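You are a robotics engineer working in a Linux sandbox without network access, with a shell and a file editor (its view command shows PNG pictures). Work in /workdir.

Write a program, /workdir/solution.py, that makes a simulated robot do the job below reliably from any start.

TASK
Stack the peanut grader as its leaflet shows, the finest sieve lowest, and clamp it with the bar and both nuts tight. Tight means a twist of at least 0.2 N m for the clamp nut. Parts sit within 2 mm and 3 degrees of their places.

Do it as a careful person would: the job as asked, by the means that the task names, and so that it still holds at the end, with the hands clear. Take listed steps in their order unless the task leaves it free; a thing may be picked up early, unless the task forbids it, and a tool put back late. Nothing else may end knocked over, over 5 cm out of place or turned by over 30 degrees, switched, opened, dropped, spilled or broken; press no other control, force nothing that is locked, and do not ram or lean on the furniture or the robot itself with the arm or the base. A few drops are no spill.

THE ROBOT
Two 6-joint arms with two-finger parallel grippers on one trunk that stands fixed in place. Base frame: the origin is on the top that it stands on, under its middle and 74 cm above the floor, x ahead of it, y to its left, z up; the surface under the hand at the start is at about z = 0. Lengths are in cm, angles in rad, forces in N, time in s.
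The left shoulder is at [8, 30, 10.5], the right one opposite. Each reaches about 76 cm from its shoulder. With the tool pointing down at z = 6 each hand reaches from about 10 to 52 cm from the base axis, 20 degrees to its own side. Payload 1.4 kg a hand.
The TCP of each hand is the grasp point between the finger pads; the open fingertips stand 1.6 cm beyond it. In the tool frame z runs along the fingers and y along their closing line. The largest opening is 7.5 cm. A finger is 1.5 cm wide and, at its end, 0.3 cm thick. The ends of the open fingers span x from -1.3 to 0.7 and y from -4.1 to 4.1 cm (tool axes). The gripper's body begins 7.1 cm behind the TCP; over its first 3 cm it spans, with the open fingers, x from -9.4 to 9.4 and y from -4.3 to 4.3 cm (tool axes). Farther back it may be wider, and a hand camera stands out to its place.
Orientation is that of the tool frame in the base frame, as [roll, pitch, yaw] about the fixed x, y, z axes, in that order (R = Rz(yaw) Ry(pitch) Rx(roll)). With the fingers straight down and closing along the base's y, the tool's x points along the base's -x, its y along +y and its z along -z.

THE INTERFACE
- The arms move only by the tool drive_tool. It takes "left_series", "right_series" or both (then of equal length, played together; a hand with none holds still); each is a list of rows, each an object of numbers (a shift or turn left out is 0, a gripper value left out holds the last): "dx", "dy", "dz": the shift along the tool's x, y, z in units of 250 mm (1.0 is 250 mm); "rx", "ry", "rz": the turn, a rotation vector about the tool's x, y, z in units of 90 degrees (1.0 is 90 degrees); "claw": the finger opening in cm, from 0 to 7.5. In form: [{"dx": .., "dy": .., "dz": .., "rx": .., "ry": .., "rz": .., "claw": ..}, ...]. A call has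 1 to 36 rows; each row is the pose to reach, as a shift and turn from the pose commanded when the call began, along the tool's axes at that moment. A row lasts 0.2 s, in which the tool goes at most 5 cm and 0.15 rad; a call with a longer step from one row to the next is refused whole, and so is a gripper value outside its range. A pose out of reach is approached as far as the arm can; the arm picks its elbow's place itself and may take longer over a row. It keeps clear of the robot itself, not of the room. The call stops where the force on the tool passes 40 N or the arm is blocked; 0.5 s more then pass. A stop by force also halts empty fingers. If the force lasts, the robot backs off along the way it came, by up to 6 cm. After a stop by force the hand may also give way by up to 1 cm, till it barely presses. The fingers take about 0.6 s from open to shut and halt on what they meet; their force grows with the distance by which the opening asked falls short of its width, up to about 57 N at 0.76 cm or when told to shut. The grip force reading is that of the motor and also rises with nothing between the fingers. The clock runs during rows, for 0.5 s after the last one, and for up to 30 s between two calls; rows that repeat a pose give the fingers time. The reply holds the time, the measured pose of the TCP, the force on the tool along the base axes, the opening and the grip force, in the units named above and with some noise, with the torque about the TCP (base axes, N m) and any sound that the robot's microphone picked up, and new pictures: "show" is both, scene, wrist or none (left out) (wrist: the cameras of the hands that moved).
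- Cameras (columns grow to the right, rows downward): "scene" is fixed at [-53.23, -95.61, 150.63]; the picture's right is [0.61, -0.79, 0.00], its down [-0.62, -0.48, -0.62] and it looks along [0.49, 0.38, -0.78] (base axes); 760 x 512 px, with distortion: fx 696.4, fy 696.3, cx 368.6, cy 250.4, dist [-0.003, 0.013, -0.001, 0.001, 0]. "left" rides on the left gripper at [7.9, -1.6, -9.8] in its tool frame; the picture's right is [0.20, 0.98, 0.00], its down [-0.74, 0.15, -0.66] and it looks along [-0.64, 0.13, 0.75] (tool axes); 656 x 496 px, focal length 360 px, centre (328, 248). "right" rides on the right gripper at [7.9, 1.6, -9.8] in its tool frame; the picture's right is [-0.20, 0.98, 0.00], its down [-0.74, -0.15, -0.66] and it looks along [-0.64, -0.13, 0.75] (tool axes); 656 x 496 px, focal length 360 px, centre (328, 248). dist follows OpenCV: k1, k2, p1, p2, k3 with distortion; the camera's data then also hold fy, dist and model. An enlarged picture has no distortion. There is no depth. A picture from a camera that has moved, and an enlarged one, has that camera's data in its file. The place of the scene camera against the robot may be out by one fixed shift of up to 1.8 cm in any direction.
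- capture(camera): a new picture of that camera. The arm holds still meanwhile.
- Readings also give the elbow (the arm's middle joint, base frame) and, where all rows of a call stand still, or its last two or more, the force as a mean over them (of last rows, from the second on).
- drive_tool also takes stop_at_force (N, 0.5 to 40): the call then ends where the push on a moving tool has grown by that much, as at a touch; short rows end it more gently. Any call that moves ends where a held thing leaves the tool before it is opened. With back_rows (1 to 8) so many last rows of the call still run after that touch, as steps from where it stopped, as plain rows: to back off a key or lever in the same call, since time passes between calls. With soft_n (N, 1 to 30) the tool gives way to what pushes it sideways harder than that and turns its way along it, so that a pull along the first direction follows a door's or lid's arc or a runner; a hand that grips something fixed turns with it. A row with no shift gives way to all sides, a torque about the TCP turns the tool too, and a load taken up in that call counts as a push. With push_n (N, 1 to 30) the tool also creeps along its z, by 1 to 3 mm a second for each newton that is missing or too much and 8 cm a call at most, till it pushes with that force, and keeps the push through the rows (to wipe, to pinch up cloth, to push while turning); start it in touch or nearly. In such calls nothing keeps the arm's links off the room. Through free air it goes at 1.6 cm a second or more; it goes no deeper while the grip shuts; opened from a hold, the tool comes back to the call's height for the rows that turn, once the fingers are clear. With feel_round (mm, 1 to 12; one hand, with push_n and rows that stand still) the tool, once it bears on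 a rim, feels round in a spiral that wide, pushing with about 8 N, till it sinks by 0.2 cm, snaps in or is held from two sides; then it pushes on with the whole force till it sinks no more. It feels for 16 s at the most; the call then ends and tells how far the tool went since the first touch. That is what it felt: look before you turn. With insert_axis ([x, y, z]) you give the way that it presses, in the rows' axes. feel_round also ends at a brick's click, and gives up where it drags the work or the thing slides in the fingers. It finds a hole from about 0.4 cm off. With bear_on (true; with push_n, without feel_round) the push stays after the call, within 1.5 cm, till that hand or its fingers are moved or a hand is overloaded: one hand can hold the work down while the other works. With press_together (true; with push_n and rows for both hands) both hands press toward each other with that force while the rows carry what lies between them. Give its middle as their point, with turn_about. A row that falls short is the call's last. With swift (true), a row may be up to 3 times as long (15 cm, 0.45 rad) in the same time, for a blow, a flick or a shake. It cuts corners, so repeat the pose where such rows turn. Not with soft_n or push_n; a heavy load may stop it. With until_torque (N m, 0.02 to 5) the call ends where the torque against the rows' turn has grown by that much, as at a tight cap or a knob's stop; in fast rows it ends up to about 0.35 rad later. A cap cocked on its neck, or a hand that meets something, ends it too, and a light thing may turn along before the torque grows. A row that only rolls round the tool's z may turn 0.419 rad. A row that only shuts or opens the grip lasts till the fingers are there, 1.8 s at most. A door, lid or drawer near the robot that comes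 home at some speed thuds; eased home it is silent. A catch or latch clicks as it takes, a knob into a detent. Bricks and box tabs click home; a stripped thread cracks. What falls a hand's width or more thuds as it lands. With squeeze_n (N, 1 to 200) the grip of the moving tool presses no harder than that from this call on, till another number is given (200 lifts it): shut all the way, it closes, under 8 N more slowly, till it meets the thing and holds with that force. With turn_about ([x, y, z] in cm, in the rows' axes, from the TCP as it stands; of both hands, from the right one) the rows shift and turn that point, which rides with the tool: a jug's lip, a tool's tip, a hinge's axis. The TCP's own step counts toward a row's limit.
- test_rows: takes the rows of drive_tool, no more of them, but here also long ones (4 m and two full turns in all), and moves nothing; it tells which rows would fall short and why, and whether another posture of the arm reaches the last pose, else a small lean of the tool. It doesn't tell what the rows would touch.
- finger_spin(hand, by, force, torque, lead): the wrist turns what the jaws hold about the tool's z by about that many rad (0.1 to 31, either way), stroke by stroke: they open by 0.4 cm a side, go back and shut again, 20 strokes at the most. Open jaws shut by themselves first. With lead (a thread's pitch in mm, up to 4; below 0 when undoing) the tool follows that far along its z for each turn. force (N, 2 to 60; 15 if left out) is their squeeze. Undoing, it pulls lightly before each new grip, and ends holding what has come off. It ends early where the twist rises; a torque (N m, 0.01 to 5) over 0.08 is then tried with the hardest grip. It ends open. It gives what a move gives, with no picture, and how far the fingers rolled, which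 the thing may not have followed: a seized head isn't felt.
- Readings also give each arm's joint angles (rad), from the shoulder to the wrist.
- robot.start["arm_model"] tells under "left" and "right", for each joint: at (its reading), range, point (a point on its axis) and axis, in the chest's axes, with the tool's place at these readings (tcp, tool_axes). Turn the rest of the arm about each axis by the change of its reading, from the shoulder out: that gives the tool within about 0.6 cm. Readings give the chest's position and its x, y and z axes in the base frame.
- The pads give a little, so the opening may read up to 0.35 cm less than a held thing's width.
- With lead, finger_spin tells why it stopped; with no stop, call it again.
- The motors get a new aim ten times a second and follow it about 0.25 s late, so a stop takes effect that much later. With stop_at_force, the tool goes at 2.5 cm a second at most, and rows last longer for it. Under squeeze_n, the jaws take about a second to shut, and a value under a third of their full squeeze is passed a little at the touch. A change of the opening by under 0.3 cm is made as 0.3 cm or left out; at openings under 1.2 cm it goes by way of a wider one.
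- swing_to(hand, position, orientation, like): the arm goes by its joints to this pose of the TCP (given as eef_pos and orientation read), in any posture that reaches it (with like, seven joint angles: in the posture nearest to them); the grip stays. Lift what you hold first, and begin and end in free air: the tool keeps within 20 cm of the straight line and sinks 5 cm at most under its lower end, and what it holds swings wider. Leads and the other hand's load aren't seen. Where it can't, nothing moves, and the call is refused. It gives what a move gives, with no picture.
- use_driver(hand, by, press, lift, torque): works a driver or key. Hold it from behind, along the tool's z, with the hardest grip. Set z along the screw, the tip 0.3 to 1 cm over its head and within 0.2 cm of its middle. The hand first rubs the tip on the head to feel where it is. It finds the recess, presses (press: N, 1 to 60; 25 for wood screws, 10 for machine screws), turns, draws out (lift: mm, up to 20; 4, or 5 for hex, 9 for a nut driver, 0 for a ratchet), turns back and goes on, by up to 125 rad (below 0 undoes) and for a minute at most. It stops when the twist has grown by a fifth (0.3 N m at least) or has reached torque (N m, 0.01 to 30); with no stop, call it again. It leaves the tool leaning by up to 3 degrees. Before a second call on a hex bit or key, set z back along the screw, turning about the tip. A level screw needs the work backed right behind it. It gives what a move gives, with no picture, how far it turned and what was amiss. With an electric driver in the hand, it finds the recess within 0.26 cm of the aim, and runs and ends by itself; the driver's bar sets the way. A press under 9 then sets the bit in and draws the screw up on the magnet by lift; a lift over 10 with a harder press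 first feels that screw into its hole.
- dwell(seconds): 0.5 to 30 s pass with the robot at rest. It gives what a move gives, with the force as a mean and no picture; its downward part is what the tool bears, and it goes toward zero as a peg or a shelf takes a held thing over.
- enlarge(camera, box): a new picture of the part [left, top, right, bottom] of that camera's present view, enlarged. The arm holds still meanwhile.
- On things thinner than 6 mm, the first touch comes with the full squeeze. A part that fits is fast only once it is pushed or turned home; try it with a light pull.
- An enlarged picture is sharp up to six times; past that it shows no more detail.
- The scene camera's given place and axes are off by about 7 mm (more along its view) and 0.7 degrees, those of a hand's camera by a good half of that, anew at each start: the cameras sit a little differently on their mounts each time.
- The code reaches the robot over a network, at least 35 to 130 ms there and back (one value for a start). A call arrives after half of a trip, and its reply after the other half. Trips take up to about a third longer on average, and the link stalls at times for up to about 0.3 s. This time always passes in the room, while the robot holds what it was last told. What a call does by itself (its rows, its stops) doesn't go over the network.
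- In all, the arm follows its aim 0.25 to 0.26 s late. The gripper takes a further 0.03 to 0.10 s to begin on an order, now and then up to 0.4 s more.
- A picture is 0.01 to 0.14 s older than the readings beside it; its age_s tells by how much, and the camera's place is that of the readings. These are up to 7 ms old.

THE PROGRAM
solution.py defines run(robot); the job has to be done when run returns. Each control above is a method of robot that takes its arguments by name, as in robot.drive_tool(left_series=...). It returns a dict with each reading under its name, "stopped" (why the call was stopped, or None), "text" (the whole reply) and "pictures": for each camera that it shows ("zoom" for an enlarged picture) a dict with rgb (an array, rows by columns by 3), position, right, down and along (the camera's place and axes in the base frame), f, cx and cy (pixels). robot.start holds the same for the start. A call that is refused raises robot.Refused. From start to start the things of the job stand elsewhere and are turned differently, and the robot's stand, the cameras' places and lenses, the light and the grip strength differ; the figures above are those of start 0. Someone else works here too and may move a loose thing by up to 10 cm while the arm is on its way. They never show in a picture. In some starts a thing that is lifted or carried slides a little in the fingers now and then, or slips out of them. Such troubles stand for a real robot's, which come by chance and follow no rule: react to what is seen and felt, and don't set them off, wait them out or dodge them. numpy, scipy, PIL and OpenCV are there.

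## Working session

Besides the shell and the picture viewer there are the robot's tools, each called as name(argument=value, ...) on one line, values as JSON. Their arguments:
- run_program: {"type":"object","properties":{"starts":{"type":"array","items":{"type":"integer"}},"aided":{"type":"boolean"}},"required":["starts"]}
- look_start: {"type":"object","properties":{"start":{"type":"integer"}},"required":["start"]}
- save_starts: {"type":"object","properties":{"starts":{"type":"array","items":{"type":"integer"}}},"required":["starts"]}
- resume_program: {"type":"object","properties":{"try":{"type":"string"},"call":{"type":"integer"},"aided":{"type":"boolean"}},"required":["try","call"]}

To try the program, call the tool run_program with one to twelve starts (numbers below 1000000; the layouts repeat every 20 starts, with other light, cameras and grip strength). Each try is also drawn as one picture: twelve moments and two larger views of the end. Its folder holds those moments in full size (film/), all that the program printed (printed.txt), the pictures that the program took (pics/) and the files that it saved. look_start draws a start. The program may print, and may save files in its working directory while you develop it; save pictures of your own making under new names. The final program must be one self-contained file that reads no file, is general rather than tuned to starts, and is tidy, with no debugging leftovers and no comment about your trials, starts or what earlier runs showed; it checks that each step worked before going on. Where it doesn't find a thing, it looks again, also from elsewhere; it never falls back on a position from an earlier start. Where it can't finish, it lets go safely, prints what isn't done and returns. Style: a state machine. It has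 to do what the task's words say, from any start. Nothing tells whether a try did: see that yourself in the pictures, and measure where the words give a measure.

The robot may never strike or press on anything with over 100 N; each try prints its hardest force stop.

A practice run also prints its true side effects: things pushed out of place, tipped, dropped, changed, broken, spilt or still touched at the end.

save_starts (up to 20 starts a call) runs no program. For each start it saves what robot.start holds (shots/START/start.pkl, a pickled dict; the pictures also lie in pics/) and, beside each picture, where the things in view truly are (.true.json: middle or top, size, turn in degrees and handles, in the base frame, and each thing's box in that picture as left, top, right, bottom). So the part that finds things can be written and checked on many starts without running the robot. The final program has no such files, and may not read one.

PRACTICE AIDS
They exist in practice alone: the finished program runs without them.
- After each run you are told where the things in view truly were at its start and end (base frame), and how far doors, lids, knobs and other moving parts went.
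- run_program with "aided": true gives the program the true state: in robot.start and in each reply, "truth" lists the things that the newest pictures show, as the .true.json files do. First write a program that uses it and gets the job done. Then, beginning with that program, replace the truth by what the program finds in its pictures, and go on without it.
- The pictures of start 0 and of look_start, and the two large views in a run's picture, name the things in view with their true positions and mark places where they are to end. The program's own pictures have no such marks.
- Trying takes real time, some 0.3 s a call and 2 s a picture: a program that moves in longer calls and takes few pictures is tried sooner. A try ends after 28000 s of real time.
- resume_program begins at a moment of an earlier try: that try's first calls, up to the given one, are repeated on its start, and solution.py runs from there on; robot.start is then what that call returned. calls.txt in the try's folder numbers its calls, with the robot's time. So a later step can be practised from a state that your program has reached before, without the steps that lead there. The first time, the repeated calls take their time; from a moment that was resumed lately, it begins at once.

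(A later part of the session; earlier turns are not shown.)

```bash
cd /workdir; wc -l src/*; cat src/80_job.py
```

```text
    17 src/00_head.py
   215 src/10_geometry.py
   214 src/20_shapes.py
   171 src/30_world.py
   312 src/40_plans.py
   362 src/50_vision.py
   241 src/60_arm.py
   320 src/70_eyes.py
   695 src/80_job.py
     2 src/90_run.py
  2549 total
# ---------------------------------------------------------------------------------------------------
# The job, as a state machine: each state is a method that gives the next state

NESTING, NEST_PLAY = RING_HEIGHT - SKIRT, 0.11
NUT_SEAT, BAR_HOVER = SHOULDER + BAR_HEIGHT, 1.6
FIRST_TOUCH, NUT_SQUEEZES = 5, (30, 42, SQUEEZE)
SLIP_TWIST, TIGHT_TWIST, LEAST_TWIST = 0.16, 0.36, 0.27
MOST_TROUBLES, MOST_SETBACKS, MOST_STROKES = 30, 20, 280
WIDTHS = {"lid": (2.2, 3.0), "bar": (1.9, 2.7), **{name: (2.2, 3.1) for name in NUTS},
          **{name: (0.12, 0.9) for name in STACK[:-1]}}


@dataclass
class Spin:
    """How the turning of a nut stands.

    Idles are the twists read at the ends of easy strokes; drift is how the nut seems to move along a stroke.
    """
    stroke: Stroke
    idles: list = None
    nut: np.ndarray = None
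    drift: np.ndarray = None
    count: int = 0
    slips: int = 0


class Job:
    def __init__(self, robot):
        self.robot = robot
        commands = {}
        self.world = World({hand: Arm(robot, hand, commands) for hand in SIDE})
        self.eyes = Eyes(robot, self.world)
        self.shots = []
        self.name = None
        self.plan = None
        self.tight = []
        self.setbacks = {}
        self.stops = {}
        self.failures = []
        self.calibrated = False
        self.target = None
        self.trouble = None
        self.troubles = 0
        self.last_seen = None
        self.spin = None
        self.strokes = 0

    def work(self):
        state = self.lift_hands
        while state is not None:
            try:
                state = state()
            except (Trouble, self.robot.Refused) as trouble:
                self.trouble, state = trouble, self.recover

    # ----- shared moves

    def travel(self, arm, goal, want=2.5):
        self.make_way(arm)
        arm.follow(self.world.route(arm, goal, want))

    def is_parked(self, arm):
        return norm(offset(arm.tool, rest_pose(self.world, arm))[:3]) < 6

    def park(self, arm):
        if not self.is_parked(arm):
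            arm.follow(self.world.route(arm, rest_pose(self.world, arm), 3.0))

    def park_both(self):
        for arm in sorted(self.world.arms.values(), key=lambda arm: abs(arm.tool[1, 3])):
            self.park(arm)

    def make_way(self, arm):
        for other in self.world.arms.values():
            if other is not arm:
                self.park(other)

    def view(self, arm, target, nearest, farthest, merit):
        """Take a picture of a point from the pose that merit likes best; None if the arm can't see it."""
        self.make_way(arm)
        tools = view_poses(self.world, arm, target, nearest, farthest, arm.opening)
        if len(tools) == 0:
            return None
        self.travel(arm, tools[np.argmax(merit(tools))], 3.0)
        return self.eyes.without_robot(arm.look())

    def sweep(self, middle, half, count, shots=(), z=BOARD_TOP):
        """Pictures of a rectangle from the hands' cameras that make up for what the shots at hand lack."""
        places = vector(*grid(*(np.linspace(centre - reach, centre + reach, 15) for centre, reach in zip(middle, half))), z)
        self.park_both()
        taken = []
        for arm, tool in plan_sweep(self.world, places, shots, count):
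            self.travel(arm, tool, 3.0)
            taken.append(self.eyes.without_robot(arm.look()))
        return taken

    # ----- getting to know the place

    def lift_hands(self):
        """Raise the hands straight up till they are above the posts; they turn and lean as the wrists' ranges need it."""
        for arm in self.world.arms.values():
            self.eyes.calibrate_mount(arm, self.robot.start["pictures"][arm.hand])
            x, y, z, heading, lean, roll = to_params(arm.tool)
            heights = np.linspace(z, max(z, 28.0), 12)
            headings = heading + ramp(heights, 13, 25) * wrap(bearing(arm.tool[:3, 3] - arm_base(arm.hand)) - heading)
            arm.open(2.0)
            arm.follow(from_params(vector(x, y, heights, headings, np.maximum(lean, (heights - 13) * 2.5 * DEG), roll)))
        return self.survey

    def survey(self):
        """Look round from above for the stand and the board, trusting nothing that an earlier look has shown."""
        self.park_both()
        self.world.things.clear()
        self.eyes.calibration.restart()
        self.shots = self.sweep(WORK_MIDDLE, (13, 42), 6)
        self.eyes.find_stand(self.shots)
        self.eyes.find_board(self.shots)
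        return self.calibrate

    def calibrate(self):
        """Let each hand's camera see the stand from several sides, till its joint offsets are known."""
        things = self.world.things
        for arm in self.world.arms.values():
            used = []

            def merit(tools):
                joints = joints_for(arm.hand, tools)
                fresh = np.min([norm(joints - old) for old in used] + [np.full(len(tools), 1.3)], axis=0)
                return fresh - 0.15 * norm(joints - arm.joints) - 9 * (len(used) < 1) * (tools[:, 2, 3] < 24)

            for _ in range(9):
                shot = self.view(arm, things["stand"][:3, 3] + 4 * UP, 22, 38, merit)
                if shot is not None and self.eyes.calibrate_by(shot):
                    used.append(shot.joints)
                    self.shots.append(shot)
                if len(used) == 4:
                    break
            else:
                raise Trouble(f"the {arm.hand} camera does not find the stand")
        self.calibrated = True
        return self.take_stock

    def take_stock(self):
        """Find the board exactly, and every part, in the pictures so far and in some that fill their gaps."""
        eyes = self.eyes
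        shots = eyes.recall(self.shots)
        shots += self.sweep(self.world.things["board"][:2, 3] - [4, 0], BOARD_HALF[::-1] + 5, 6, shots)
        self.park_both()
        eyes.find_board(shots)
        eyes.align_scene_camera(eyes.overview())
        for name in SIEVES + ("lid", "pan", "bar") + NUTS:
            eyes.spot(name, shots, *eyes.area())
        self.shots = []
        return self.choose

    # ----- picking a part up

    def choose(self):
        """Take up the first piece of the job that is not done yet."""
        for self.name in PARTS:
            if self.name not in self.world.built:
                self.park_both()
                self.eyes.review(self.eyes.overview(1))
                return self.reach if self.name in self.world.things else self.find
            if self.name in NUTS and self.name not in self.tight:
                return self.take_nut
        return self.finish

    def find(self):
        """Look for the part round the place where it was last, on top of the stack, then everywhere."""
        world, eyes, name = self.world, self.eyes, self.name
        self.park_both()
        world.things.pop(name, None)
        areas = [(*eyes.area(), 10, BOARD_TOP, [0.0, 2.0])]
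        if self.last_seen is not None:
            areas.insert(0, (self.last_seen[:2], (14, 14), 3, BOARD_TOP, [0.0, 2.0]))
        for top in [part for part in world.built if part not in NUTS][-1:]:
            x, y, z = world.things[top][:3, 3]
            heights = [z - BOARD_TOP + above for above in [SHAPES[top].height] + [1.0] * (top == "lid")]
            was_there = self.last_seen is not None and self.last_seen[2] > z and norm(self.last_seen[:2] - [x, y]) < 10
            areas.insert(0 if was_there else 1, ((x, y), (7, 7), 3, z + SHAPES[top].height, heights))
        self.last_seen, shots = None, []
        for middle, half, count, z, heights in areas:
            shots += self.sweep(middle, half, count, shots, z)
            for other in PARTS if z == BOARD_TOP else ():
                if other not in world.things and other != name:
                    eyes.spot(other, shots, middle, half)
            if eyes.spot(name, shots, middle, half, heights):
                return self.reach
        world.empty_places = []
        raise Trouble(f"the {name} is nowhere to be seen")

    def seats(self):
        """The poses in which the part may end, in the stand's axes."""
        things, name = self.world.things, self.name
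        if name in STACK:
            level = STACK.index(name)
            below = apply(inverse(things["stand"]), things[STACK[level - 1] if level else "stand"][:3, 3])
            return [flat(*nearest_within(np.zeros(2), below[:2], 0.8 * NEST_PLAY), PLATE_TOP + NESTING * level)]
        if name == "bar":
            return [flat(0, 0, SHOULDER)]
        taken = [apply(inverse(things["stand"]), things[nut][:3, 3])[0] for nut in NUTS if nut in self.world.built]
        return [flat(x, 0, NUT_SEAT) for x in (POST_X, -POST_X) if all(x * other < 0 for other in taken)]

    def grip(self):
        plan = self.plan
        frame, heading = self.world.things[plan.name], plan.heading
        if slant(frame) > TUMBLED:
            return tumbled_grip(frame, heading, plan.lean)
        if plan.name == "bar":
            headings = headings_for("bar", frame, 5)
            heading = headings[np.abs(wrap(headings - heading)).argmin()]
        return grip_pose(plan.name, frame, heading, plan.lean, plan.side)

    def lies_as(self, thought, tolerance):
        frame = self.world.things[self.name]
        return norm(frame[:3, 3] - thought[:3, 3]) < tolerance and frame[:3, 2] @ thought[:3, 2] > np.cos(20 * DEG)

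    def reach(self):
        """Choose a grip, go above it and look whether the part lies as thought."""
        world, name = self.world, self.name
        stand, thought = world.things["stand"], world.things[name]
        self.park_both()
        world.things[name] = shifted(thought, world.sinking(name) * UP)
        if slant(thought) < TUMBLED:
            toll = 0.3 + 0.25 * self.stops.get(name, 0) ** 2
            plan = plan_transfer(world, name, [stand @ seat for seat in self.seats()], toll, self.failures)
        elif name in NUTS:
            plan = plan_righting(world, name)
        else:
            raise Trouble(f"the {name} has fallen over")
        self.plan, plan.goal = plan, inverse(stand) @ plan.goal
        plan.arm.open(grip_opening(name))
        self.travel(plan.arm, shifted(self.grip(), descent(name, plan.lean)[0]))
        shot = plan.arm.look()
        if not self.eyes.measure(name, shot):
            world.empty_places.append((name, centre_of(name, thought)))
            self.note_setback()
            return self.reach if self.eyes.spot(name, [shot], thought[:2, 3], (14, 14)) else self.find
        self.eyes.review(shot)
        way_in = shifted(self.grip(), descent(name, plan.lean) + world.sinking(name) * UP)
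        rooms = world.clearance(plan.arm, way_in, grip_opening(name), touch=world.bearers(world.things[name]) | {name})
        if not self.lies_as(thought, 1.5) or rooms.min() < 0:
            self.note_setback()
            return self.reach
        return self.grasp

    def grasp(self):
        """Close the fingers on the part, lift it and see how it lies in them."""
        world, name, arm = self.world, self.name, self.plan.arm
        thought, above = world.things[name], shifted(self.grip(), descent(name, self.plan.lean)[1])
        arm.line(above)
        arm.settle(above, 0.15, 2)
        if not self.eyes.measure(name, arm.look()):
            raise Trouble(f"the {name} has moved")
        if not self.lies_as(thought, 1.0):
            self.note_setback()
            return self.reach
        grip = self.grip()
        arm.follow(through(arm.tool, shifted(grip, np.outer([2.4, 0.3, 0], UP)), 0.8))
        arm.shut(NUT_SQUEEZES[0] if name in NUTS else SQUEEZE)
        if not self.holds(arm):
            raise Trouble(f"the fingers missed the {name}")
        arm.load = Load(name, inverse(grip) @ world.things.pop(name))
        arm.line(shifted(arm.tool, (HOVER - 2) * UP))
        if not (self.holds(arm) and self.eyes.in_hand(arm, arm.look())):
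            raise Trouble(f"the {name} is not in the hand")
        return self.carry

    def holds(self, arm):
        least, most = WIDTHS[self.name]
        return least < arm.opening < most

    # ----- putting it in its place

    def seat_tool(self, stand):
        return tool_for(self.plan.arm.load, stand @ self.plan.goal, self.plan.hold)

    def sight(self, sure=True):
        """Measure load and stand in one picture; gives the step from the load to its goal."""
        arm = self.plan.arm
        shot = arm.look()
        if not (self.holds(arm) and self.eyes.in_hand(arm, shot)):
            raise Trouble(f"the {self.name} is not in the hand")
        stand = self.eyes.learn_stand(shot, sure)
        if stand is None and sure:
            raise Trouble("the stand is out of sight")
        self.target = self.seat_tool(self.world.things["stand"] if stand is None else stand)
        return offset(arm.tool @ arm.load.frame, self.target @ arm.load.frame)

    def carry(self):
        """Bring the part to where its way in begins."""
        world, plan, arm = self.world, self.plan, self.plan.arm
        stand = world.things["stand"]
        goal = stand @ plan.goal
        way = goal[:3, 3] - (arm.tool @ arm.load.frame)[:3, 3]
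        if plan.final and plan.name in STACK and norm(way[:2]) < 1.5 and way[2] > -5:
            plan.hold = inverse(goal) @ shifted(arm.tool, way)
            return self.align
        if plan.final and plan.name in NUTS:
            stroke = best_stroke(world, [arm], [plan.lean], shifted(goal, UP))
            self.spin, plan.hold = Spin(stroke), inverse(goal) @ stroke.tools(goal)[0]
        self.target = self.seat_tool(stand)
        shifts = approach(plan.name, arm.hand, self.target, plan.side, stand) if plan.final else np.outer([2.5, 0], UP)
        self.travel(arm, shifted(self.target, shifts[0]), 2.0)
        if not plan.final and plan.goal[2, 3] < SHOULDER / 2:
            return self.set_down
        self.sight(sure=False)
        if plan.final and plan.name in STACK:
            arm.line(shifted(self.target, shifts[1]))
            self.sight(sure=False)
            arm.follow(through(arm.tool, shifted(self.target, shifts[2:-2]), 1.5))
        return self.align

    def gap(self):
        """How far above its goal the load first meets something."""
        if not self.plan.final:
            return 0.0
        return COLLAR if self.name == "pan" else SKIRT if self.name in STACK else POST_TOP - self.plan.goal[2, 3]

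    def standing(self, error):
        """How far above its goal the load's highest side stands, given the step that would take it there."""
        return min(SHAPES[self.name].radius, POST_X) * norm(error[3:5]) - error[2]

    @staticmethod
    def astray(error):
        """How far at most the bar's holes are from the studs, given the step that would take it to its goal."""
< truncated lines 339-415 >
...eel_for_studs if self.plan.troubles > 1 else self.try_again(error)

    def let_down(self):
        """Lower the bar along the studs in steps, as long as both its ends follow."""
        arm, error = self.plan.arm, self.sight(sure=False)
        for height in (self.gap() - 1.1, 0.6, 0.0):
            if self.astray(error) > 0.8:
                return self.try_again(error)
            beyond_play = error[:2] - nearest_within(error[:2], np.zeros(2), 0.1)
            arm.line(shifted(self.target, np.r_[-beyond_play, height]), 0.2, free=False)
            error = self.sight(sure=False)
            if self.standing(error) > height + 0.9:
                return self.feel_for_studs
        arm.relax()
        return self.release

    def feel_for_studs(self):
        """Press on a bar that has not dropped onto the studs, and feel round with it."""
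        error = self.sight(sure=False)
        for _ in range(2):
            if self.astray(error) > 0.7 or norm(error[3:5]) > 9 * DEG:
                break
            self.plan.arm.feel_round(10)
            self.eyes.calibration.loosen(0.1, 0.6 * DEG)
            error = self.sight(sure=False)
            if self.astray(error) < 0.9 and (-error[2] < 0.6 or self.standing(error) < 1.2):
                return self.release
        return self.try_again(error)

    def set_down(self):
        self.plan.arm.line(shifted(self.target, -0.4 * UP), 0.6, free=False)
        self.plan.arm.relax()
        return self.release

    def open_hand(self, arm):
        arm.open(release_opening(self.name))
        if arm.load is not None:
            self.world.things[arm.load.name], arm.load = arm.tool @ arm.load.frame, None

    def let_go(self, arm):
        """Open the fingers and lift them off the part."""
        self.open_hand(arm)
        arm.line(shifted(arm.tool, RETREAT * UP), 1.0)

    def release(self):
        """Let go. A part that was only put down on its way is measured for the next grip."""
        world, plan, name = self.world, self.plan, self.name
        self.let_go(plan.arm)
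        if plan.final:
            return self.inspect
        self.stops[name] = self.stops.get(name, 0) + 1
        if slant(plan.goal) > 0.01:
            self.note_setback()
            if slant(plan.goal) < ON_ITS_SIDE:
                world.things[name] = flat(*centre_of(name, world.things[name])[:2], BOARD_TOP)
        self.last_seen = world.things[name][:3, 3]
        return self.reach if self.eyes.measure(name, plan.arm.look()) else self.find

    def nearest_seat(self, frame):
        """The part's seat nearest to a pose, in the stand's axes and as high as a nut may stand; and how far off it is."""
        within = inverse(self.world.things["stand"]) @ frame
        lying, across = within[:3, 3], 2 * POST_X * abs(within[1, 0]) * (self.name == "bar")
        x, _, z = min((seat[:3, 3] for seat in self.seats()), key=lambda place: norm(place - lying))
        seat = flat(x, 0, np.clip(lying[2], z, POST_TOP)) if self.name in NUTS else flat(0, 0, z)
        return seat, norm(seat[:3, 3] - lying) + across

    def look_down(self, arm, seat):
        """The part's pose near a seat, in the stand's axes, as a picture from above shows it; or None."""
        stand, shape = self.world.things["stand"], SHAPES[self.name]
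        top = apply(stand @ seat, shape.height * UP)
        marks = np.vstack([apply(stand @ seat, shape.balls[:, :3]), apply(stand, np.vstack(SHAPES["stand"].edges)[::5, :3])])

        def merit(tools):
            cameras = tools @ arm.mount
            rays = cameras[:, :3, 3] - top
            shown = clarity(arm.shot(self.robot.start["pictures"][arm.hand]), marks, cameras).mean(1)
            return 2 * shown + rays[:, 2] / norm(rays) - 0.02 * norm(rays) - 0.15 * norm(joints_for(arm.hand, tools) - arm.joints)

        shot = self.view(arm, top, *((15, 24) if self.name in NUTS else (20, 32)), merit)
        seen = None if shot is None else self.eyes.learn_stand(shot, bare=self.name not in NUTS)
        return None if seen is None else self.eyes.placed(self.name, shot, seen, seat)

    def inspect(self):
        """Look from above how the part sits, with both hands if in doubt; one that sits well counts as built."""
        world, name = self.world, self.name
        seat, _ = self.nearest_seat(world.things[name])
        play = min(0.35, 0.16 + 0.015 * self.setbacks.get(name, 0)) if name in STACK[1:] else 0.7 if name in NUTS else 0.35
        errors = []
        for arm in sorted(world.arms.values(), key=self.is_parked):
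            found = self.look_down(arm, seat)
            if found is None:
                continue
            errors.append(offset(seat, pose(upright(found[:3, 2]), found[:3, 3])))
            error = np.mean(errors, axis=0)
            if name in NUTS:
                sits = -0.3 < seat[2, 3] + error[2] - NUT_SEAT < POST_TOP - NUT_SEAT + 0.2 and norm(error[3:]) < 10 * DEG
            else:
                sits = abs(error[2]) < 0.3 and norm(error[3:]) < 2.3 * DEG
            if sits and norm(error[:2]) < play:
                self.note_seated(shifted(seat, error[:3] * [1, 1, name in NUTS]))
                world.built.append(name)
                return self.choose
        self.note_setback()
        if not errors:
            self.last_seen = world.things[name][:3, 3]
            return self.find
        if sits and norm(error[:2]) < len(STACK) * NEST_PLAY:
            self.note_seated(shifted(seat, error[:3] * [1, 1, 0]))
        world.things[name] = world.things["stand"] @ nudged(seat, error)
        return self.reach

    def note_seated(self, frame):
        """Note a part's pose, given in the stand's axes; the rings under it can lie only so far off it."""
        things, name = self.world.things, self.name
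        things[name] = things["stand"] @ frame
        for under in self.world.built[::-1] if name in STACK else ():
            place = nearest_within(things[under][:2, 3], things[name][:2, 3], NEST_PLAY + 0.03)
            things[under], name = flat(*place, things[under][2, 3]), under

    def note_setback(self):
        self.setbacks[self.name] = self.setbacks.get(self.name, 0) + 1
        if self.setbacks[self.name] > MOST_SETBACKS:
            raise Trouble(f"the {self.name} gave too much trouble")

    # ----- the nuts

    def start_nut(self):
        """Press the nut onto the stud's tip, feel round with it unless it sinks onto it, and give it its first stroke."""
        arm, stroke = self.plan.arm, self.spin.stroke
        angles = np.arange(0, stroke.last - stroke.first, -4 * DEG)
        pressed = shifted(self.target, (self.gap() - 0.6) * UP)
        arm.line(pressed, 0.2, free=False)
        arm.follow(orbit(pressed, self.target @ arm.load.frame, angles[:4]), free=False)
        self.eyes.calibration.loosen(0.05, 0.3 * DEG)
        error = self.sight()
        if -error[2] > self.gap() - 0.17:
            arm.feel_round(8)
            error = self.sight()
        if not 0.17 < self.gap() + error[2] < 0.6 or norm(error[:2]) > 0.6:
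            return self.try_again(error)
        arm.follow(orbit(shifted(arm.tool, -0.3 * UP), arm.tool @ arm.load.frame, angles[:-3]), free=False)
        arm.relax()
        return self.release

    def see_nut(self, arm):
        """The nut's pose on its stud as this hand's camera shows it; a nut that has come off is a trouble."""
        world, name = self.world, self.name
        shot = arm.look()
        stand = self.eyes.learn_stand(shot)
        if stand is None:
            raise Trouble("the stand is out of sight")
        x, _, height = apply(inverse(world.things["stand"]), world.things[name][:3, 3])
        found = self.eyes.placed(name, shot, stand, flat(np.sign(x) * POST_X, 0, height))
        if found is None or norm(found[:2, 3] - [np.sign(x) * POST_X, 0]) > 1.2:
            world.built.remove(name)
            raise Trouble(f"the {name} is not on its stud")
        seat = flat(np.sign(x) * POST_X, 0, max(NUT_SEAT, found[2, 3]))
        world.things[name] = world.things["stand"] @ seat
        return stand @ seat

    def take_nut(self):
        """Bring the open fingers round the nut and go through a stroke with them, to learn its idle twist."""
        world = self.world
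        self.park_both()
        stroke = best_stroke(world, world.arms.values(), LEANS[3:], world.things[self.name])
        arm = stroke.arm
        arm.open(release_opening(self.name))
        self.travel(arm, shifted(stroke.tools(world.things[self.name])[0], 2.5 * UP), 2.0)
        arm.follow(through(arm.tool, shifted(stroke.tools(self.see_nut(arm))[0], np.outer([2, RAISED], UP)), 0.8))
        at_first = self.see_nut(arm)
        arm.follow(shifted(stroke.tools(at_first), RAISED * UP))
        idle = arm.twist
        at_last = self.see_nut(arm)
        self.spin = Spin(stroke, [idle], at_first, at_last[:3, 3] - at_first[:3, 3])
        arm.follow(way_back(stroke.tools(at_first)))
        return self.turn_nut

    def turn_nut(self):
        """One stroke. Near the seat it goes in pieces, with a harder grip after each slip, till the twist is enough.

        The fingers first close slowly, as a jolt of the stand would shift the loose stack.
        """
        spin, arm = self.spin, self.spin.stroke.arm
        self.strokes, spin.count = self.strokes + 1, spin.count + 1
        if self.strokes > MOST_STROKES:
            self.trouble = f"the {self.name} does not get tight"
            return self.finish
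        if spin.count % 3 == 0:
            spin.nut = self.see_nut(arm)
        standing, tools = self.world.things[self.name][2, 3] - BOARD_TOP - NUT_SEAT, spin.stroke.tools(spin.nut)
        tools = shifted(tools, np.outer(np.linspace(0, 1, len(tools)), spin.drift))
        pressed = shifted(tools, -min(0.45, 0.15 + 0.03 * spin.count) * (standing > 0.6) * UP)
        arm.settle(tools[0], 0.15, 3)
        arm.shut(FIRST_TOUCH)
        tight, done = False, 0
        while done < len(tools) and not tight:
            if done == 0 or 0 < spin.slips < len(NUT_SQUEEZES):
                arm.shut(NUT_SQUEEZES[min(spin.slips, len(NUT_SQUEEZES) - 1)])
            if not self.holds(arm):
                raise Trouble(f"the fingers missed the {self.name}")
            piece = pressed[done:] if standing > 0.25 else pressed[done:done + 3]
            arm.follow(piece, free=False)
            done, twist = done + len(piece), arm.twist - np.median(spin.idles)
            spin.slips += twist > SLIP_TWIST
            tight = twist > (TIGHT_TWIST if spin.slips < len(NUT_SQUEEZES) + 3 else LEAST_TWIST)
        if twist < SLIP_TWIST:
            spin.idles.append(arm.twist)
        arm.relax()
        arm.open(release_opening(self.name))
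        self.eyes.calibration.loosen(0.03, 0.2 * DEG)
        if not tight:
            arm.follow(way_back(tools))
            return self.turn_nut
        self.see_nut(arm)
        if self.world.things[self.name][2, 3] - BOARD_TOP - NUT_SEAT > 0.2:
            raise Trouble(f"the {self.name} binds above its seat")
        self.tight.append(self.name)
        arm.line(shifted(arm.tool, 2.5 * UP))
        return self.choose

    # ----- troubles, and the end

    def recover(self):
        """After a trouble, go on with what is still held, or clear the hands and look for the part anew."""
        world, name = self.world, self.name
        self.troubles += 1
        if self.troubles > MOST_TROUBLES:
            return self.finish if self.troubles < MOST_TROUBLES + 3 else self.report
        if not self.calibrated:
            return self.survey
        if name is None:
            return self.take_stock
        self.eyes.calibration.loosen(0.3, 2 * DEG)
        for arm in world.arms.values():
            if arm.load is not None and self.holds(arm):
                self.plan.troubles += 1
                self.rise(arm)
                if self.plan.troubles < 3 and self.eyes.in_hand(arm, arm.look()):
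                    return self.carry
                self.failures += [self.plan] * 2
                self.put_down(arm)
            elif arm.load is not None or not self.is_parked(arm):
                lost = arm.load is not None
                self.failures += [self.plan] if self.plan is not None and not lost else []
                self.open_hand(arm)
                if lost and self.nearest_seat(world.things[name])[1] > 4:
                    self.last_seen = world.things.pop(name)[:3, 3]
                self.rise(arm)
        if name in world.built or name not in world.things:
            return self.choose
        if self.nearest_seat(world.things[name])[1] < 4:
            return self.inspect
        self.last_seen = world.things[name][:3, 3]
        return self.reach if self.troubles % 2 else self.find

    def rise(self, arm):
        """Lift the hand by as much as there is room for."""
        tools = shifted(arm.tool, np.outer(np.arange(0, 4.1, 0.5), UP))
        rooms = self.world.clearance(arm, tools, arm.opening, arm.load)
        count = np.argmin(np.r_[rooms >= min(rooms[0] - 0.3, 0.5), False])
        arm.follow(tools[:count:2], free=False)

    def put_down(self, arm):
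        """Set the load down where there is most room for it and for the hand."""
        world, load = self.world, arm.load
        turns = flat(0, 0, 0, np.linspace(0, 2 * np.pi, 24 if SHAPES[load.name].round else 2, endpoint=False))
        stops = stops_for(world, load.name) + [world.things["stand"] @ self.plan.goal] * (not self.plan.final)
        held = pose((arm.tool @ load.frame)[:3, :3], np.zeros(3))
        if load.name in NUTS and slant(held) > TUMBLED:
            stops, turns = free_spots(world, load.name, 10), turns @ shifted(held, -bottom_of(load.name, held) * UP)
        tools = np.array([stop @ turns @ inverse(load.frame) for stop in stops])
        rooms = np.array([world.clearance(arm, shifted(options[:, None], DESCENT), release_opening(load.name), touch=world.bearers(stop))
                          for stop, options in zip(stops, tools)]).min(-1)
        merit = np.minimum(rooms, 2.5) - 0.01 * norm(tools[..., :3, 3] - arm.tool[:3, 3])
        tool = tools.reshape(-1, 4, 4)[merit.argmax()]
        self.travel(arm, shifted(tool, 3.5 * UP), 2.0)
        arm.line(shifted(tool, -0.2 * UP), 0.6, free=False)
        arm.relax()
        self.let_go(arm)

    def finish(self):
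        """Put down whatever is still held and take the hands clear."""
        for arm in self.world.arms.values():
            if arm.load is not None:
                self.put_down(arm)
        self.park_both()
        return self.report

    def report(self):
        undone = [f"the {name} is not in its place" for name in PARTS if name not in self.world.built]
        undone += [f"the {name} is not tight" for name in NUTS if name not in self.tight]
        print(f"Not done ({self.trouble}): {'; '.join(undone)}." if undone else "The grader is stacked and clamped.")
```

```bash
cd /workdir; sed -n 335,420p src/80_job.py; cat src/70_eyes.py
```

```text
        if on_studs and name == "bar":
            hover, tolerance = (self.gap() + BAR_HOVER) * UP + beside(arm.hand, self.target), 0.3
        for attempt in range(7):
            error = self.sight(sure=name != "bar") + np.r_[hover, 0, 0, 0]
            if norm(error[:2]) < tolerance + 0.015 * attempt and abs(error[2]) < 0.25 and norm(error[3:]) < (1.2 + 0.4 * attempt) * DEG:
                break
            if norm(error[:3]) > 0.4:
                arm.line(shifted(self.target, hover), 0.6)
            arm.settle(shifted(self.target, hover), 0.05, 5)
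        return self.lower if not on_studs else self.thread if name == "bar" else self.start_nut

    def lower(self):
        """Bring the part down onto its seat and check that it got there."""
        arm = self.plan.arm
        arm.line(shifted(self.target, -0.35 * UP), 0.3, free=False)
        self.eyes.calibration.loosen(0.05, 0.3 * DEG)
        if self.plan.final:
            self.plan.goal = flat(0, 0, self.plan.goal[2, 3])
        error = self.sight()
        if self.standing(error) > max(0.3, self.gap() - 0.12):
            return self.try_again(error)
        if self.name in STACK[1:] and norm(error[:2]) > 0.1:
            return self.centre
        arm.relax()
        return self.release

    def centre(self):
        """Hold a part that has gone in just off its seat, and bring it onto the stand's axis."""
        arm = self.plan.arm
        arm.line(shifted(self.target, 0.2 * UP), 0.3, free=False)
        for _ in range(2):
            arm.settle(shifted(self.target, 0.2 * UP), 0.05, 5)
            error = self.sight()
            if norm(error[:2]) < 0.09 and error[2] > -0.4:
                break
        return self.release if error[2] > -0.45 else self.try_again(error)

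    def try_again(self, error):
        """Lift a part that did not go in clear of its seat."""
        self.note_setback()
        rise = self.gap() + 1.2 + error[2] + SHAPES[self.name].radius * norm(error[3:5])
        self.plan.arm.line(shifted(self.plan.arm.tool, max(rise, 1.2) * UP), 0.5)
        self.plan.troubles += 1
        if self.plan.troubles > 4:
            raise Trouble(f"the {self.name} does not go in")
        return self.align

    def thread(self):
        """Press the bar lightly onto the studs' tips; till it sinks, slide it lengthwise, which the picture tells least well."""
        arm, gap = self.plan.arm, self.gap()
        arm.line(shifted(self.target, (gap + BAR_HOVER) * UP), 0.6)
        for height in (1.1, 0.5, 0.5, 0.5):
            arm.settle(shifted(self.target, (gap + height) * UP), 0.05, 6)
            error = self.sight(sure=False)
            if height < 1 and self.astray(error) < 0.12:
                break
        self.eyes.calibration.loosen(0.05, 0.3 * DEG)
        for slide in (0, 0.35, 0, -0.35, -0.7, -0.35, 0, 0.35, 0.7):
            if self.astray(error) > 0.7 + abs(slide) or norm(error[3:5]) > 5 * DEG:
                break
            lengthwise, across = (self.target @ arm.load.frame)[:3, :2].T
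            aim = slide * lengthwise + 0.5 * (error[:3] @ across) * across
            arm.line(shifted(self.target, (gap - 0.7) * UP + aim), 0.15, free=False)
            error = self.sight(sure=False)
            if -error[2] < gap + 0.03 and self.standing(error) > gap - 0.15:
                arm.line(shifted(arm.tool, -0.9 * UP), 0.15, free=False)
                error = self.sight(sure=False)
            if self.standing(error) < gap - 0.15:
                return self.let_down
        return self.feel_for_studs if self.plan.troubles > 1 else self.try_again(error)

    def let_down(self):
        """Lower the bar along the studs in steps, as long as both its ends follow."""
        arm, error = self.plan.arm, self.sight(sure=False)
        for height in (self.gap() - 1.1, 0.6, 0.0):
            if self.astray(error) > 0.8:
                return self.try_again(error)
            beyond_play = error[:2] - nearest_within(error[:2], np.zeros(2), 0.1)
            arm.line(shifted(self.target, np.r_[-beyond_play, height]), 0.2, free=False)
            error = self.sight(sure=False)
            if self.standing(error) > height + 0.9:
                return self.feel_for_studs
        arm.relax()
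        return self.release

    def feel_for_studs(self):
# ---------------------------------------------------------------------------------------------------
# Finding and measuring things

VIEWS = 3


def is_sound(fit, matched=0.45, seen=0.2):
    return fit.matched > matched and fit.seen > seen and fit.evidence > 0.55 * fit.seen and not fit.mistaken


def is_there(fit, seen=0.2, matched=0.72):
    """Whether a thing is where it was expected; if its edges fit well, colours that it mirrors do not count against it."""
    is_sharp = fit.matched > matched and fit.seen > seen and fit.sharpness > 0.4 * fit.seen
    return is_sound(fit, seen=seen) or is_sharp and not fit.mistaken


def best_of(fits):
    return max((fit for fit in fits if fit is not None), key=lambda fit: fit.merit, default=None)


def closest_of(fits):
    return max(fits, key=lambda fit: fit.closeness)


class Eyes:
    """Keeps the world's things up to date from the three cameras."""

    def __init__(self, robot, world):
        self.robot, self.world = robot, world
        self.calibration = Calibration(world)
        picture = robot.start["pictures"]["scene"]
        self.scene_camera, self.scene_gains = camera_pose(picture), white_balance(picture["rgb"])

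    def without_robot(self, shot):
        """Blank the arms in a shot; a hand's own gripper is blanked already."""
        for arm in self.world.arms.values():
            links, gripper = arm_balls(arm.hand, arm.joints + arm.offsets, arm.opening)
            shot.blank_balls(links if arm is shot.arm else np.vstack([links, gripper]))
        return shot

    def overview(self, count=2):
        """The work area from the scene camera, put together from count by count enlarged pictures."""
        whole = self.robot.start["pictures"]["scene"]
        size = np.array(whole["rgb"].shape[1::-1])
        middle, half = self.area()
        corners = np.column_stack(grid(*np.transpose([middle - half, middle + half]), [0, 5]))
        pixels = np.clip(Shot(whole, self.scene_camera, self.scene_gains).pixels(corners), 0, size)
        span = size * np.clip((np.ptp(pixels, axis=0) / size).max(), 0.4, 1)
        first, tile = np.clip((pixels.min(0) + pixels.max(0) - span) / 2, 0, size - span), span / count
        tiles = [[self.robot.enlarge(camera="scene", box=np.r_[corner, corner + tile].tolist())["pictures"]["zoom"]
                  for corner in (first + tile * [column, row] for column in range(count))] for row in range(count)]
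        rgb = np.vstack([np.hstack([picture["rgb"] for picture in row]) for row in tiles])
        return self.without_robot(Shot(tiles[0][0] | {"rgb": rgb}, self.scene_camera, self.scene_gains))

    def area(self):
        """The middle and the half sides of the rectangle in which things may lie."""
        if "board" not in self.world.things:
            return WORK_MIDDLE, WORK_HALF
        return np.array([WORK_MIDDLE[0], self.world.things["board"][1, 3]]), np.array([WORK_HALF[0], 49.0])

    def recall(self, shots):
        """The shots, with their cameras where the calibration now puts them."""
        for shot in shots:
            shot.camera = self.calibration.camera(shot, self.calibration.state)
        return shots

    def calibrate_mount(self, arm, picture):
        shapes = {"fingers": finger_shape(arm.opening)}
        shot = arm.shot(picture, masked=False)
        fit = locate(shot, {"fingers": arm.tool}, ["fingers"], spread(0.45, 0.45, 0.7, 0.7), shapes=shapes)
        if fit.matched > 0.5:
            self.calibration.observe(shot, lambda state: self.calibration.tool(shot, state), fit)
            self.calibration.keep()

    def find_stand(self, shots):
        """Find the stand anywhere in the shots, and learn from all that show it."""
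        fits = {}
        for shot in shots:
            guesses = scan([shot], "stand", WORK_MIDDLE + [4, 0], (14, 35), BOARD_TOP, 3)
            fits[shot] = best_of(self.fit_stand(shot, {"stand": guess}) for guess in guesses)
        shots = sorted((shot for shot in shots if fits[shot] is not None), key=lambda shot: -fits[shot].merit)
        if not shots or not is_sound(fits[shots[0]], 0.55, 0.4):
            raise Trouble("the stand is not in sight")
        frame = fits[shots[0]].frame
        self.world.things["stand"] = flat(*frame[:2, 3], BOARD_TOP, bearing(frame[:3, 0]))
        self.calibration.reset_stand(frame, 5.0, 8 * DEG)
        for shot in shots:
            if is_sound(fits[shot], 0.55, 0.3):
                self.calibrate_by(*self.recall([shot]))

    def fit_stand(self, shot, scene):
        """Fit the stand, with what is built on it, from a rough guess."""
        names, fits = list(scene), []
        for doubt in (spread(1.5, 1.2, 2.5, 5), spread(0.7, 0.7, 2, 3)):
            fits.append(locate(shot, scene | self.carried(shot.arm), names, doubt))
            scene = {name: fits[-1].frame @ inverse(scene["stand"]) @ scene[name] for name in names}
        return best_of(fits)

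    def see_stand(self, shot, bare):
        """Fit the stand, bare or with what is built on it, where it is expected."""
        scene = self.world.things | self.carried(shot.arm)
        names = [name for name in ["stand"] + self.world.built * (not bare)
                 if name not in NUTS and shot.shows(apply(scene[name], SHAPES[name].edges[0][:, :3])).mean() > 0.2]
        if "stand" not in names:
            scene["posts"], names = scene.pop("stand"), ["posts"] + names
        doubt = 2 * self.calibration.doubt(shot) + spread(0.1, 0.05, 0.2, 0.4)
        fit = locate(shot, scene, names, doubt)
        if fit.matched < 0.7 and fit.seen > 0.2:
            wider = locate(shot, scene, names, 4 * doubt)
            return wider if wider.closeness > fit.closeness + 0.1 and wider.matched > max(fit.matched, 0.55) else fit
        return fit

    def seek_stand(self, shot, may_have_moved):
        """Look for the stand all round the place where it was thought to be."""
        things, calibration = self.world.things, self.calibration
        stand, fits = things["stand"], []
        for guess in [stand] + scan([shot], "stand", stand[:2, 3], (14, 14), BOARD_TOP):
            guess = flat(*guess[:3, 3], bearing(stand[:3, 0]) + wrap(offset(stand, guess)[5], np.pi))
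            fits.append(self.fit_stand(shot, {name: guess @ inverse(stand) @ things[name] for name in ["stand"] + self.world.built}))
        fit = best_of(fits)
        if not is_sound(fit, 0.55):
            return None
        step = offset(stand, fit.frame)
        if step @ np.linalg.solve(calibration.doubt(shot) + fit.covariance, step) > 30:
            if not (may_have_moved and is_sound(fit, 0.6, 0.3)):
                return None
            calibration.reset_stand(fit.frame, 3.0, 5 * DEG)
        return fit

    def calibrate_by(self, shot):
        """Learn from a shot only if it shows the stand plainly and about where it is expected; gives whether it does."""
        fit = self.see_stand(shot, bare=True)
        if not is_sound(fit, 0.58, 0.35):
            fit = self.seek_stand(shot, may_have_moved=False)
        if fit is None or not is_sound(fit, 0.58, 0.35):
            return False
        self.calibration.observe(shot, self.calibration.stand, fit)
        return True

    def learn_stand(self, shot, seek=True, bare=False):
        """Take the stand from a hand camera's shot; gives its pose as that shot shows it, or None."""
        fit = self.see_stand(shot, bare)
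        if not is_there(fit, 0.1, 0.52):
            fit = self.seek_stand(shot, may_have_moved=True) if seek or fit.seen > 0.35 else None
        if fit is None:
            return None
        arm, mount = shot.arm, shot.arm.mount
        self.calibration.observe(shot, self.calibration.stand, fit)
        if arm.load is not None:
            arm.load.frame = arm.mount @ inverse(mount) @ arm.load.frame
        old, shot.camera = shot.camera, self.calibration.camera(shot, self.calibration.state)
        return shot.camera @ inverse(old) @ fit.frame

    def find_board(self, shots):
        """Find the board under the stand, and fit it in one shot after another."""
        things = self.world.things
        guesses = scan(self.recall(shots), "board", things["stand"][:2, 3], (14, 21), 0.0, 1)
        if not guesses:
            raise Trouble("the board is not in sight")
        things["board"], doubt = guesses[0], spread(1.5, 0.01, 0.01, 1.5)
        for shot in shots[::-1]:
            fit = locate(shot, things, ["board"], doubt + spread(0.2, 0.15, 0.15, 0.3))
            if is_sound(fit, 0.4, 0.03):
                things["board"], doubt = flat(*fit.frame[:2, 3], 0, bearing(fit.frame[:3, 0])), fit.covariance

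    def align_scene_camera(self, shot):
        """Correct the scene camera's pose by board and stand, which the hands have measured; gives whether that worked."""
        for doubt in (spread(1.5, 1.5, 0.9, 0.9), spread(0.6, 0.6, 0.3, 0.3)):
            fit = locate(shot, self.world.things, ["board", "stand"], doubt, shot.camera)
            if is_sound(fit, 0.3):
                self.scene_camera = shot.camera = shot.camera @ inverse(fit.frame) @ shot.camera
        return is_sound(fit, 0.3)

    @staticmethod
    def carried(arm):
        return {} if arm.load is None else {arm.load.name: arm.tool @ arm.load.frame}

    def resting(self, name, frame, doubt=1.5):
        """The poses in which a thing may lie at about this place: flat, or leaning on the board's edge."""
        shape, board = SHAPES[name], self.world.things["board"]
        gap = edge_gap(board, frame[:3, 3])
        overlap = (edge_gap(board, apply(frame, shape.balls[:, :3])) + shape.balls[:, 3]).max()
        x, y, yaw = *frame[:2, 3], bearing(frame[:3, 0])
        poses = [flat(x, y, BOARD_TOP if gap > -1 else 0, yaw)]
        if overlap > -0.3 * doubt and gap < doubt and name not in NUTS:
            within = apply(inverse(board), frame[:3, 3])[:2]
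            axis = (BOARD_HALF - np.abs(within)).argmin()
            out = board[:3, axis] * np.sign(within[axis])
            out = out if shape.round else frame[:3, 0] * np.sign(out @ frame[:3, 0])
            poses.append(pose(upright(UP + out / shape.radius) @ turn(2, yaw), [x, y, 0.95]))
        return poses

    def verify(self, name, frame, shots, doubt):
        """Fit a guess in the shots that show it best; the scores are those of all these shots together."""
        shape, scene = SHAPES[name], self.world.things
        clear = {shot: clarity(shot, apply(frame, shape.balls[:, :3])).mean() for shot in shots}
        views = sorted((shot for shot in shots if clear[shot] > 0.05), key=lambda shot: -clear[shot])[:VIEWS]
        fits = []
        for shot in views[:1] + views:
            pivot = pose(frame[:3, :3], centre_of(name, frame))
            fit = locate(shot, scene | {name: frame}, [name], doubt, pivot, rough=True)
            fit.frame = fit.frame @ inverse(pivot) @ frame
            if not fits or is_sound(fit) and fit.merit > best_of(fits).merit:
                frame = fit.frame
            fits.append(fit)
            doubt = np.minimum(doubt, spread(0.2 + 0.04 * shape.radius, 0.3, 4, 4))
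        if not fits:
            return Fit(np.zeros(6), doubt, frame=frame)
        best, shares = best_of(fits[1:]), np.array([fit.seen for fit in fits[1:]]) + 1e-6
        matched = np.average([fit.matched for fit in fits[1:]], weights=shares)
        evidence = sum(fit.evidence for fit in fits[1:]) / shares.sum() * shares.max()
        mistaken = np.average([fit.mistaken for fit in fits[1:]], weights=shares) > 0.4
        return replace(best, evidence=evidence, matched=matched, seen=shares.max(), mistaken=mistaken)

    def search(self, name, shots, middle, half, heights=None):
        """The best fit of a loose part that lies flat, or in any way at one of some heights; or None."""
        shape = SHAPES[name]
        if heights is None:
            guesses = [(frame, spread(0.2 + 0.1 * shape.radius, 0.2, 1 + 3 * (slant(frame) > 0), 0.01 if shape.round else 4))
                       for guess in scan(shots, name, middle, half, 0.0, 6, world=self.world) for frame in self.resting(name, guess)]
        else:
            guesses = [(frame, spread(0.2 * shape.radius, 0.2 * shape.radius, 10, 10))
                       for z in heights for frame in scan(shots, name, middle, half, z, 10, True, self.world)]
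        fits = [self.verify(name, frame, shots, doubt) for frame, doubt in guesses]
        least = 0.5 if heights is None or name in NUTS else 0.6
        fits = [fit for fit in fits if is_sound(fit, least, 0.3) and fit.evidence > 1.05 * fit.seen
                and self.world.is_open(name, fit.frame) and (name in NUTS or slant(fit.frame) < TUMBLED)]
        return max(fits, key=lambda fit: fit.merit / (fit.seen + 0.3), default=None)

    def spot(self, name, shots, middle, half, heights=(0.0,)):
        """Search shots for a loose part and note its place; gives whether it was found."""
        self.world.things.pop(name, None)
        fit = self.search(name, shots, middle, half)
        if fit is None or name in NUTS and fit.matched < 0.68:
            fit = best_of([fit, self.search(name, shots, middle, half, heights)])
        if fit is not None:
            self.world.things[name] = fit.frame
        return fit is not None

    def review(self, shot):
        """Follow up loose parts that the shot no longer shows in their places; gives whether any had moved."""
        things, moved = self.world.things, False
        for name in PARTS:
            if name in self.world.built or name not in things or things[name][2, 3] > 2 * BOARD_TOP:
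                continue
            old = locate(shot, things, [name], spread(0.7, 0.3, 1, 0.01 if SHAPES[name].round else 3), rough=True)
            if old.seen > 0.5 and not is_sound(old, 0.6):
                new = self.search(name, [shot], things[name][:2, 3], (14, 14))
                if new is not None and is_sound(new, 0.6) and new.merit > old.merit + 0.6:
                    things[name], moved = new.frame, True
        return moved

    @staticmethod
    def shows_boss(shot, nut):
        """Whether a shot can tell on which side a nut has its boss: not from low down, nor along the nut's axis."""
        ray = shot.camera[:3, 3] - nut[:3, 3]
        return ray[2] > np.sin(20 * DEG) * norm(ray) and abs(ray @ nut[:3, 2]) < np.cos(25 * DEG) * norm(ray)

    def measure(self, name, shot):
        """A close look at a part before it is gripped; gives whether it is there."""
        things, shape = self.world.things, SHAPES[name]
        frame = things[name]
        yaw = 0.01 if shape.round and slant(frame) < TUMBLED else 4

        def near(guess):
            return locate(shot, things | {name: guess}, [name], spread(0.7, 0.3, 1 if slant(guess) < 2 * DEG else 4, yaw))

        fit = near(frame)
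        if frame[2, 3] < 2 * BOARD_TOP and slant(frame) < TUMBLED and edge_gap(things["board"], frame[:3, 3]) < shape.radius + 1:
            rests = self.resting(name, fit.frame, 0.6) if is_sound(fit, 0.55) else self.resting(name, frame)
            plausible = [fit] if slant(fit.frame) < 4 * DEG or len(rests) > 1 else []
            fit = best_of([near(rest) for rest in rests] + plausible)
        is_plain = is_sound(fit, 0.55, 0.4) or name == "bar" and is_sound(fit, 0.75, 0.25)
        if not is_plain:
            fit = best_of([fit, locate(shot, things, [name], spread(1.3, 0.8, 7, yaw))])
        if name in NUTS and not is_sound(fit, 0.8, 0.4):
            fit = best_of([fit, self.search(name, [shot], frame[:2, 3], (7, 7), [0.0])])
        if name in NUTS:
            other, doubt = near(overturned(fit.frame)), 0.03 if self.shows_boss(shot, fit.frame) else 1.0
            if is_sound(other, 0.45, 0.3):
                fit = max(fit, other, key=lambda fit: fit.closeness + doubt * fit.frame[:3, 2] @ frame[:3, 2])
        if not (is_plain or is_sound(fit, 0.45, 0.3)):
            return False
        things[name] = fit.frame
        return True

    def in_hand(self, arm, shot):
        """Measure how the load lies in the fingers, allowing for more and more slip; gives whether it was seen there."""
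        name = arm.load.name
        tool = shot.camera @ inverse(arm.mount)
        frame = tool @ clamped(arm.load)
        grip = pose(frame[:3, :3], apply(tool, np.array([0, 0, 0.8])))
        axes = np.kron(np.eye(2), tool[:3, :3])
        fits = []

        def end_on(fit):
            """Seen end on, the bar's edges fall onto each other and match far too well."""
            eye = apply(inverse(fit.frame @ inverse(grip) @ frame), shot.camera[:3, 3])
            return name == "bar" and -0.4 < eye[2] < BAR_HEIGHT + 0.4

        for scale in (0.3, 1, 2, 4, 5, 6, 7)[not arm.load.measured:]:
            slide = 0.1 if name == "bar" or name in NUTS else 0.15
            slack = np.array([slide, 0.02, slide, 0.4 * DEG, 2 * DEG, 0.4 * DEG]) * scale + [0, 0.02, 0, 0.4 * DEG, 0, 0.4 * DEG]
            fits.append(locate(shot, self.world.things | {name: frame}, [name], axes @ np.diag(slack ** 2) @ axes.T, grip))
            fit = max(fits, key=lambda fit: fit.closeness - 0.3 * norm(fit.step[:3]) - end_on(fit))
            if is_there(fit) and fit.matched > (0.88 if scale < 1 else 0.8 if scale < 4 else 0.65):
                break
        if is_there(fit):
            arm.load = Load(name, inverse(tool) @ fit.frame @ inverse(grip) @ frame, True)
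        return is_there(fit)

    def placed(self, name, shot, stand, expected):
        """A part's pose on the stand, in the stand's axes, from a shot that shows the stand at that pose; or None."""
        change = stand @ inverse(self.world.things["stand"])
        scene = {other: change @ frame for other, frame in self.world.things.items()} | {name: stand @ expected}
        yaw = 0.01 if SHAPES[name].round else 2
        fit = locate(shot, scene, [name], spread(0.2, 0.2, 1.5, yaw))
        if not is_sound(fit, 0.7):
            fit = closest_of([fit, locate(shot, scene, [name], spread(0.6, 0.6, 5, 3 * yaw))])
        return inverse(stand) @ fit.frame if is_there(fit) else None
```

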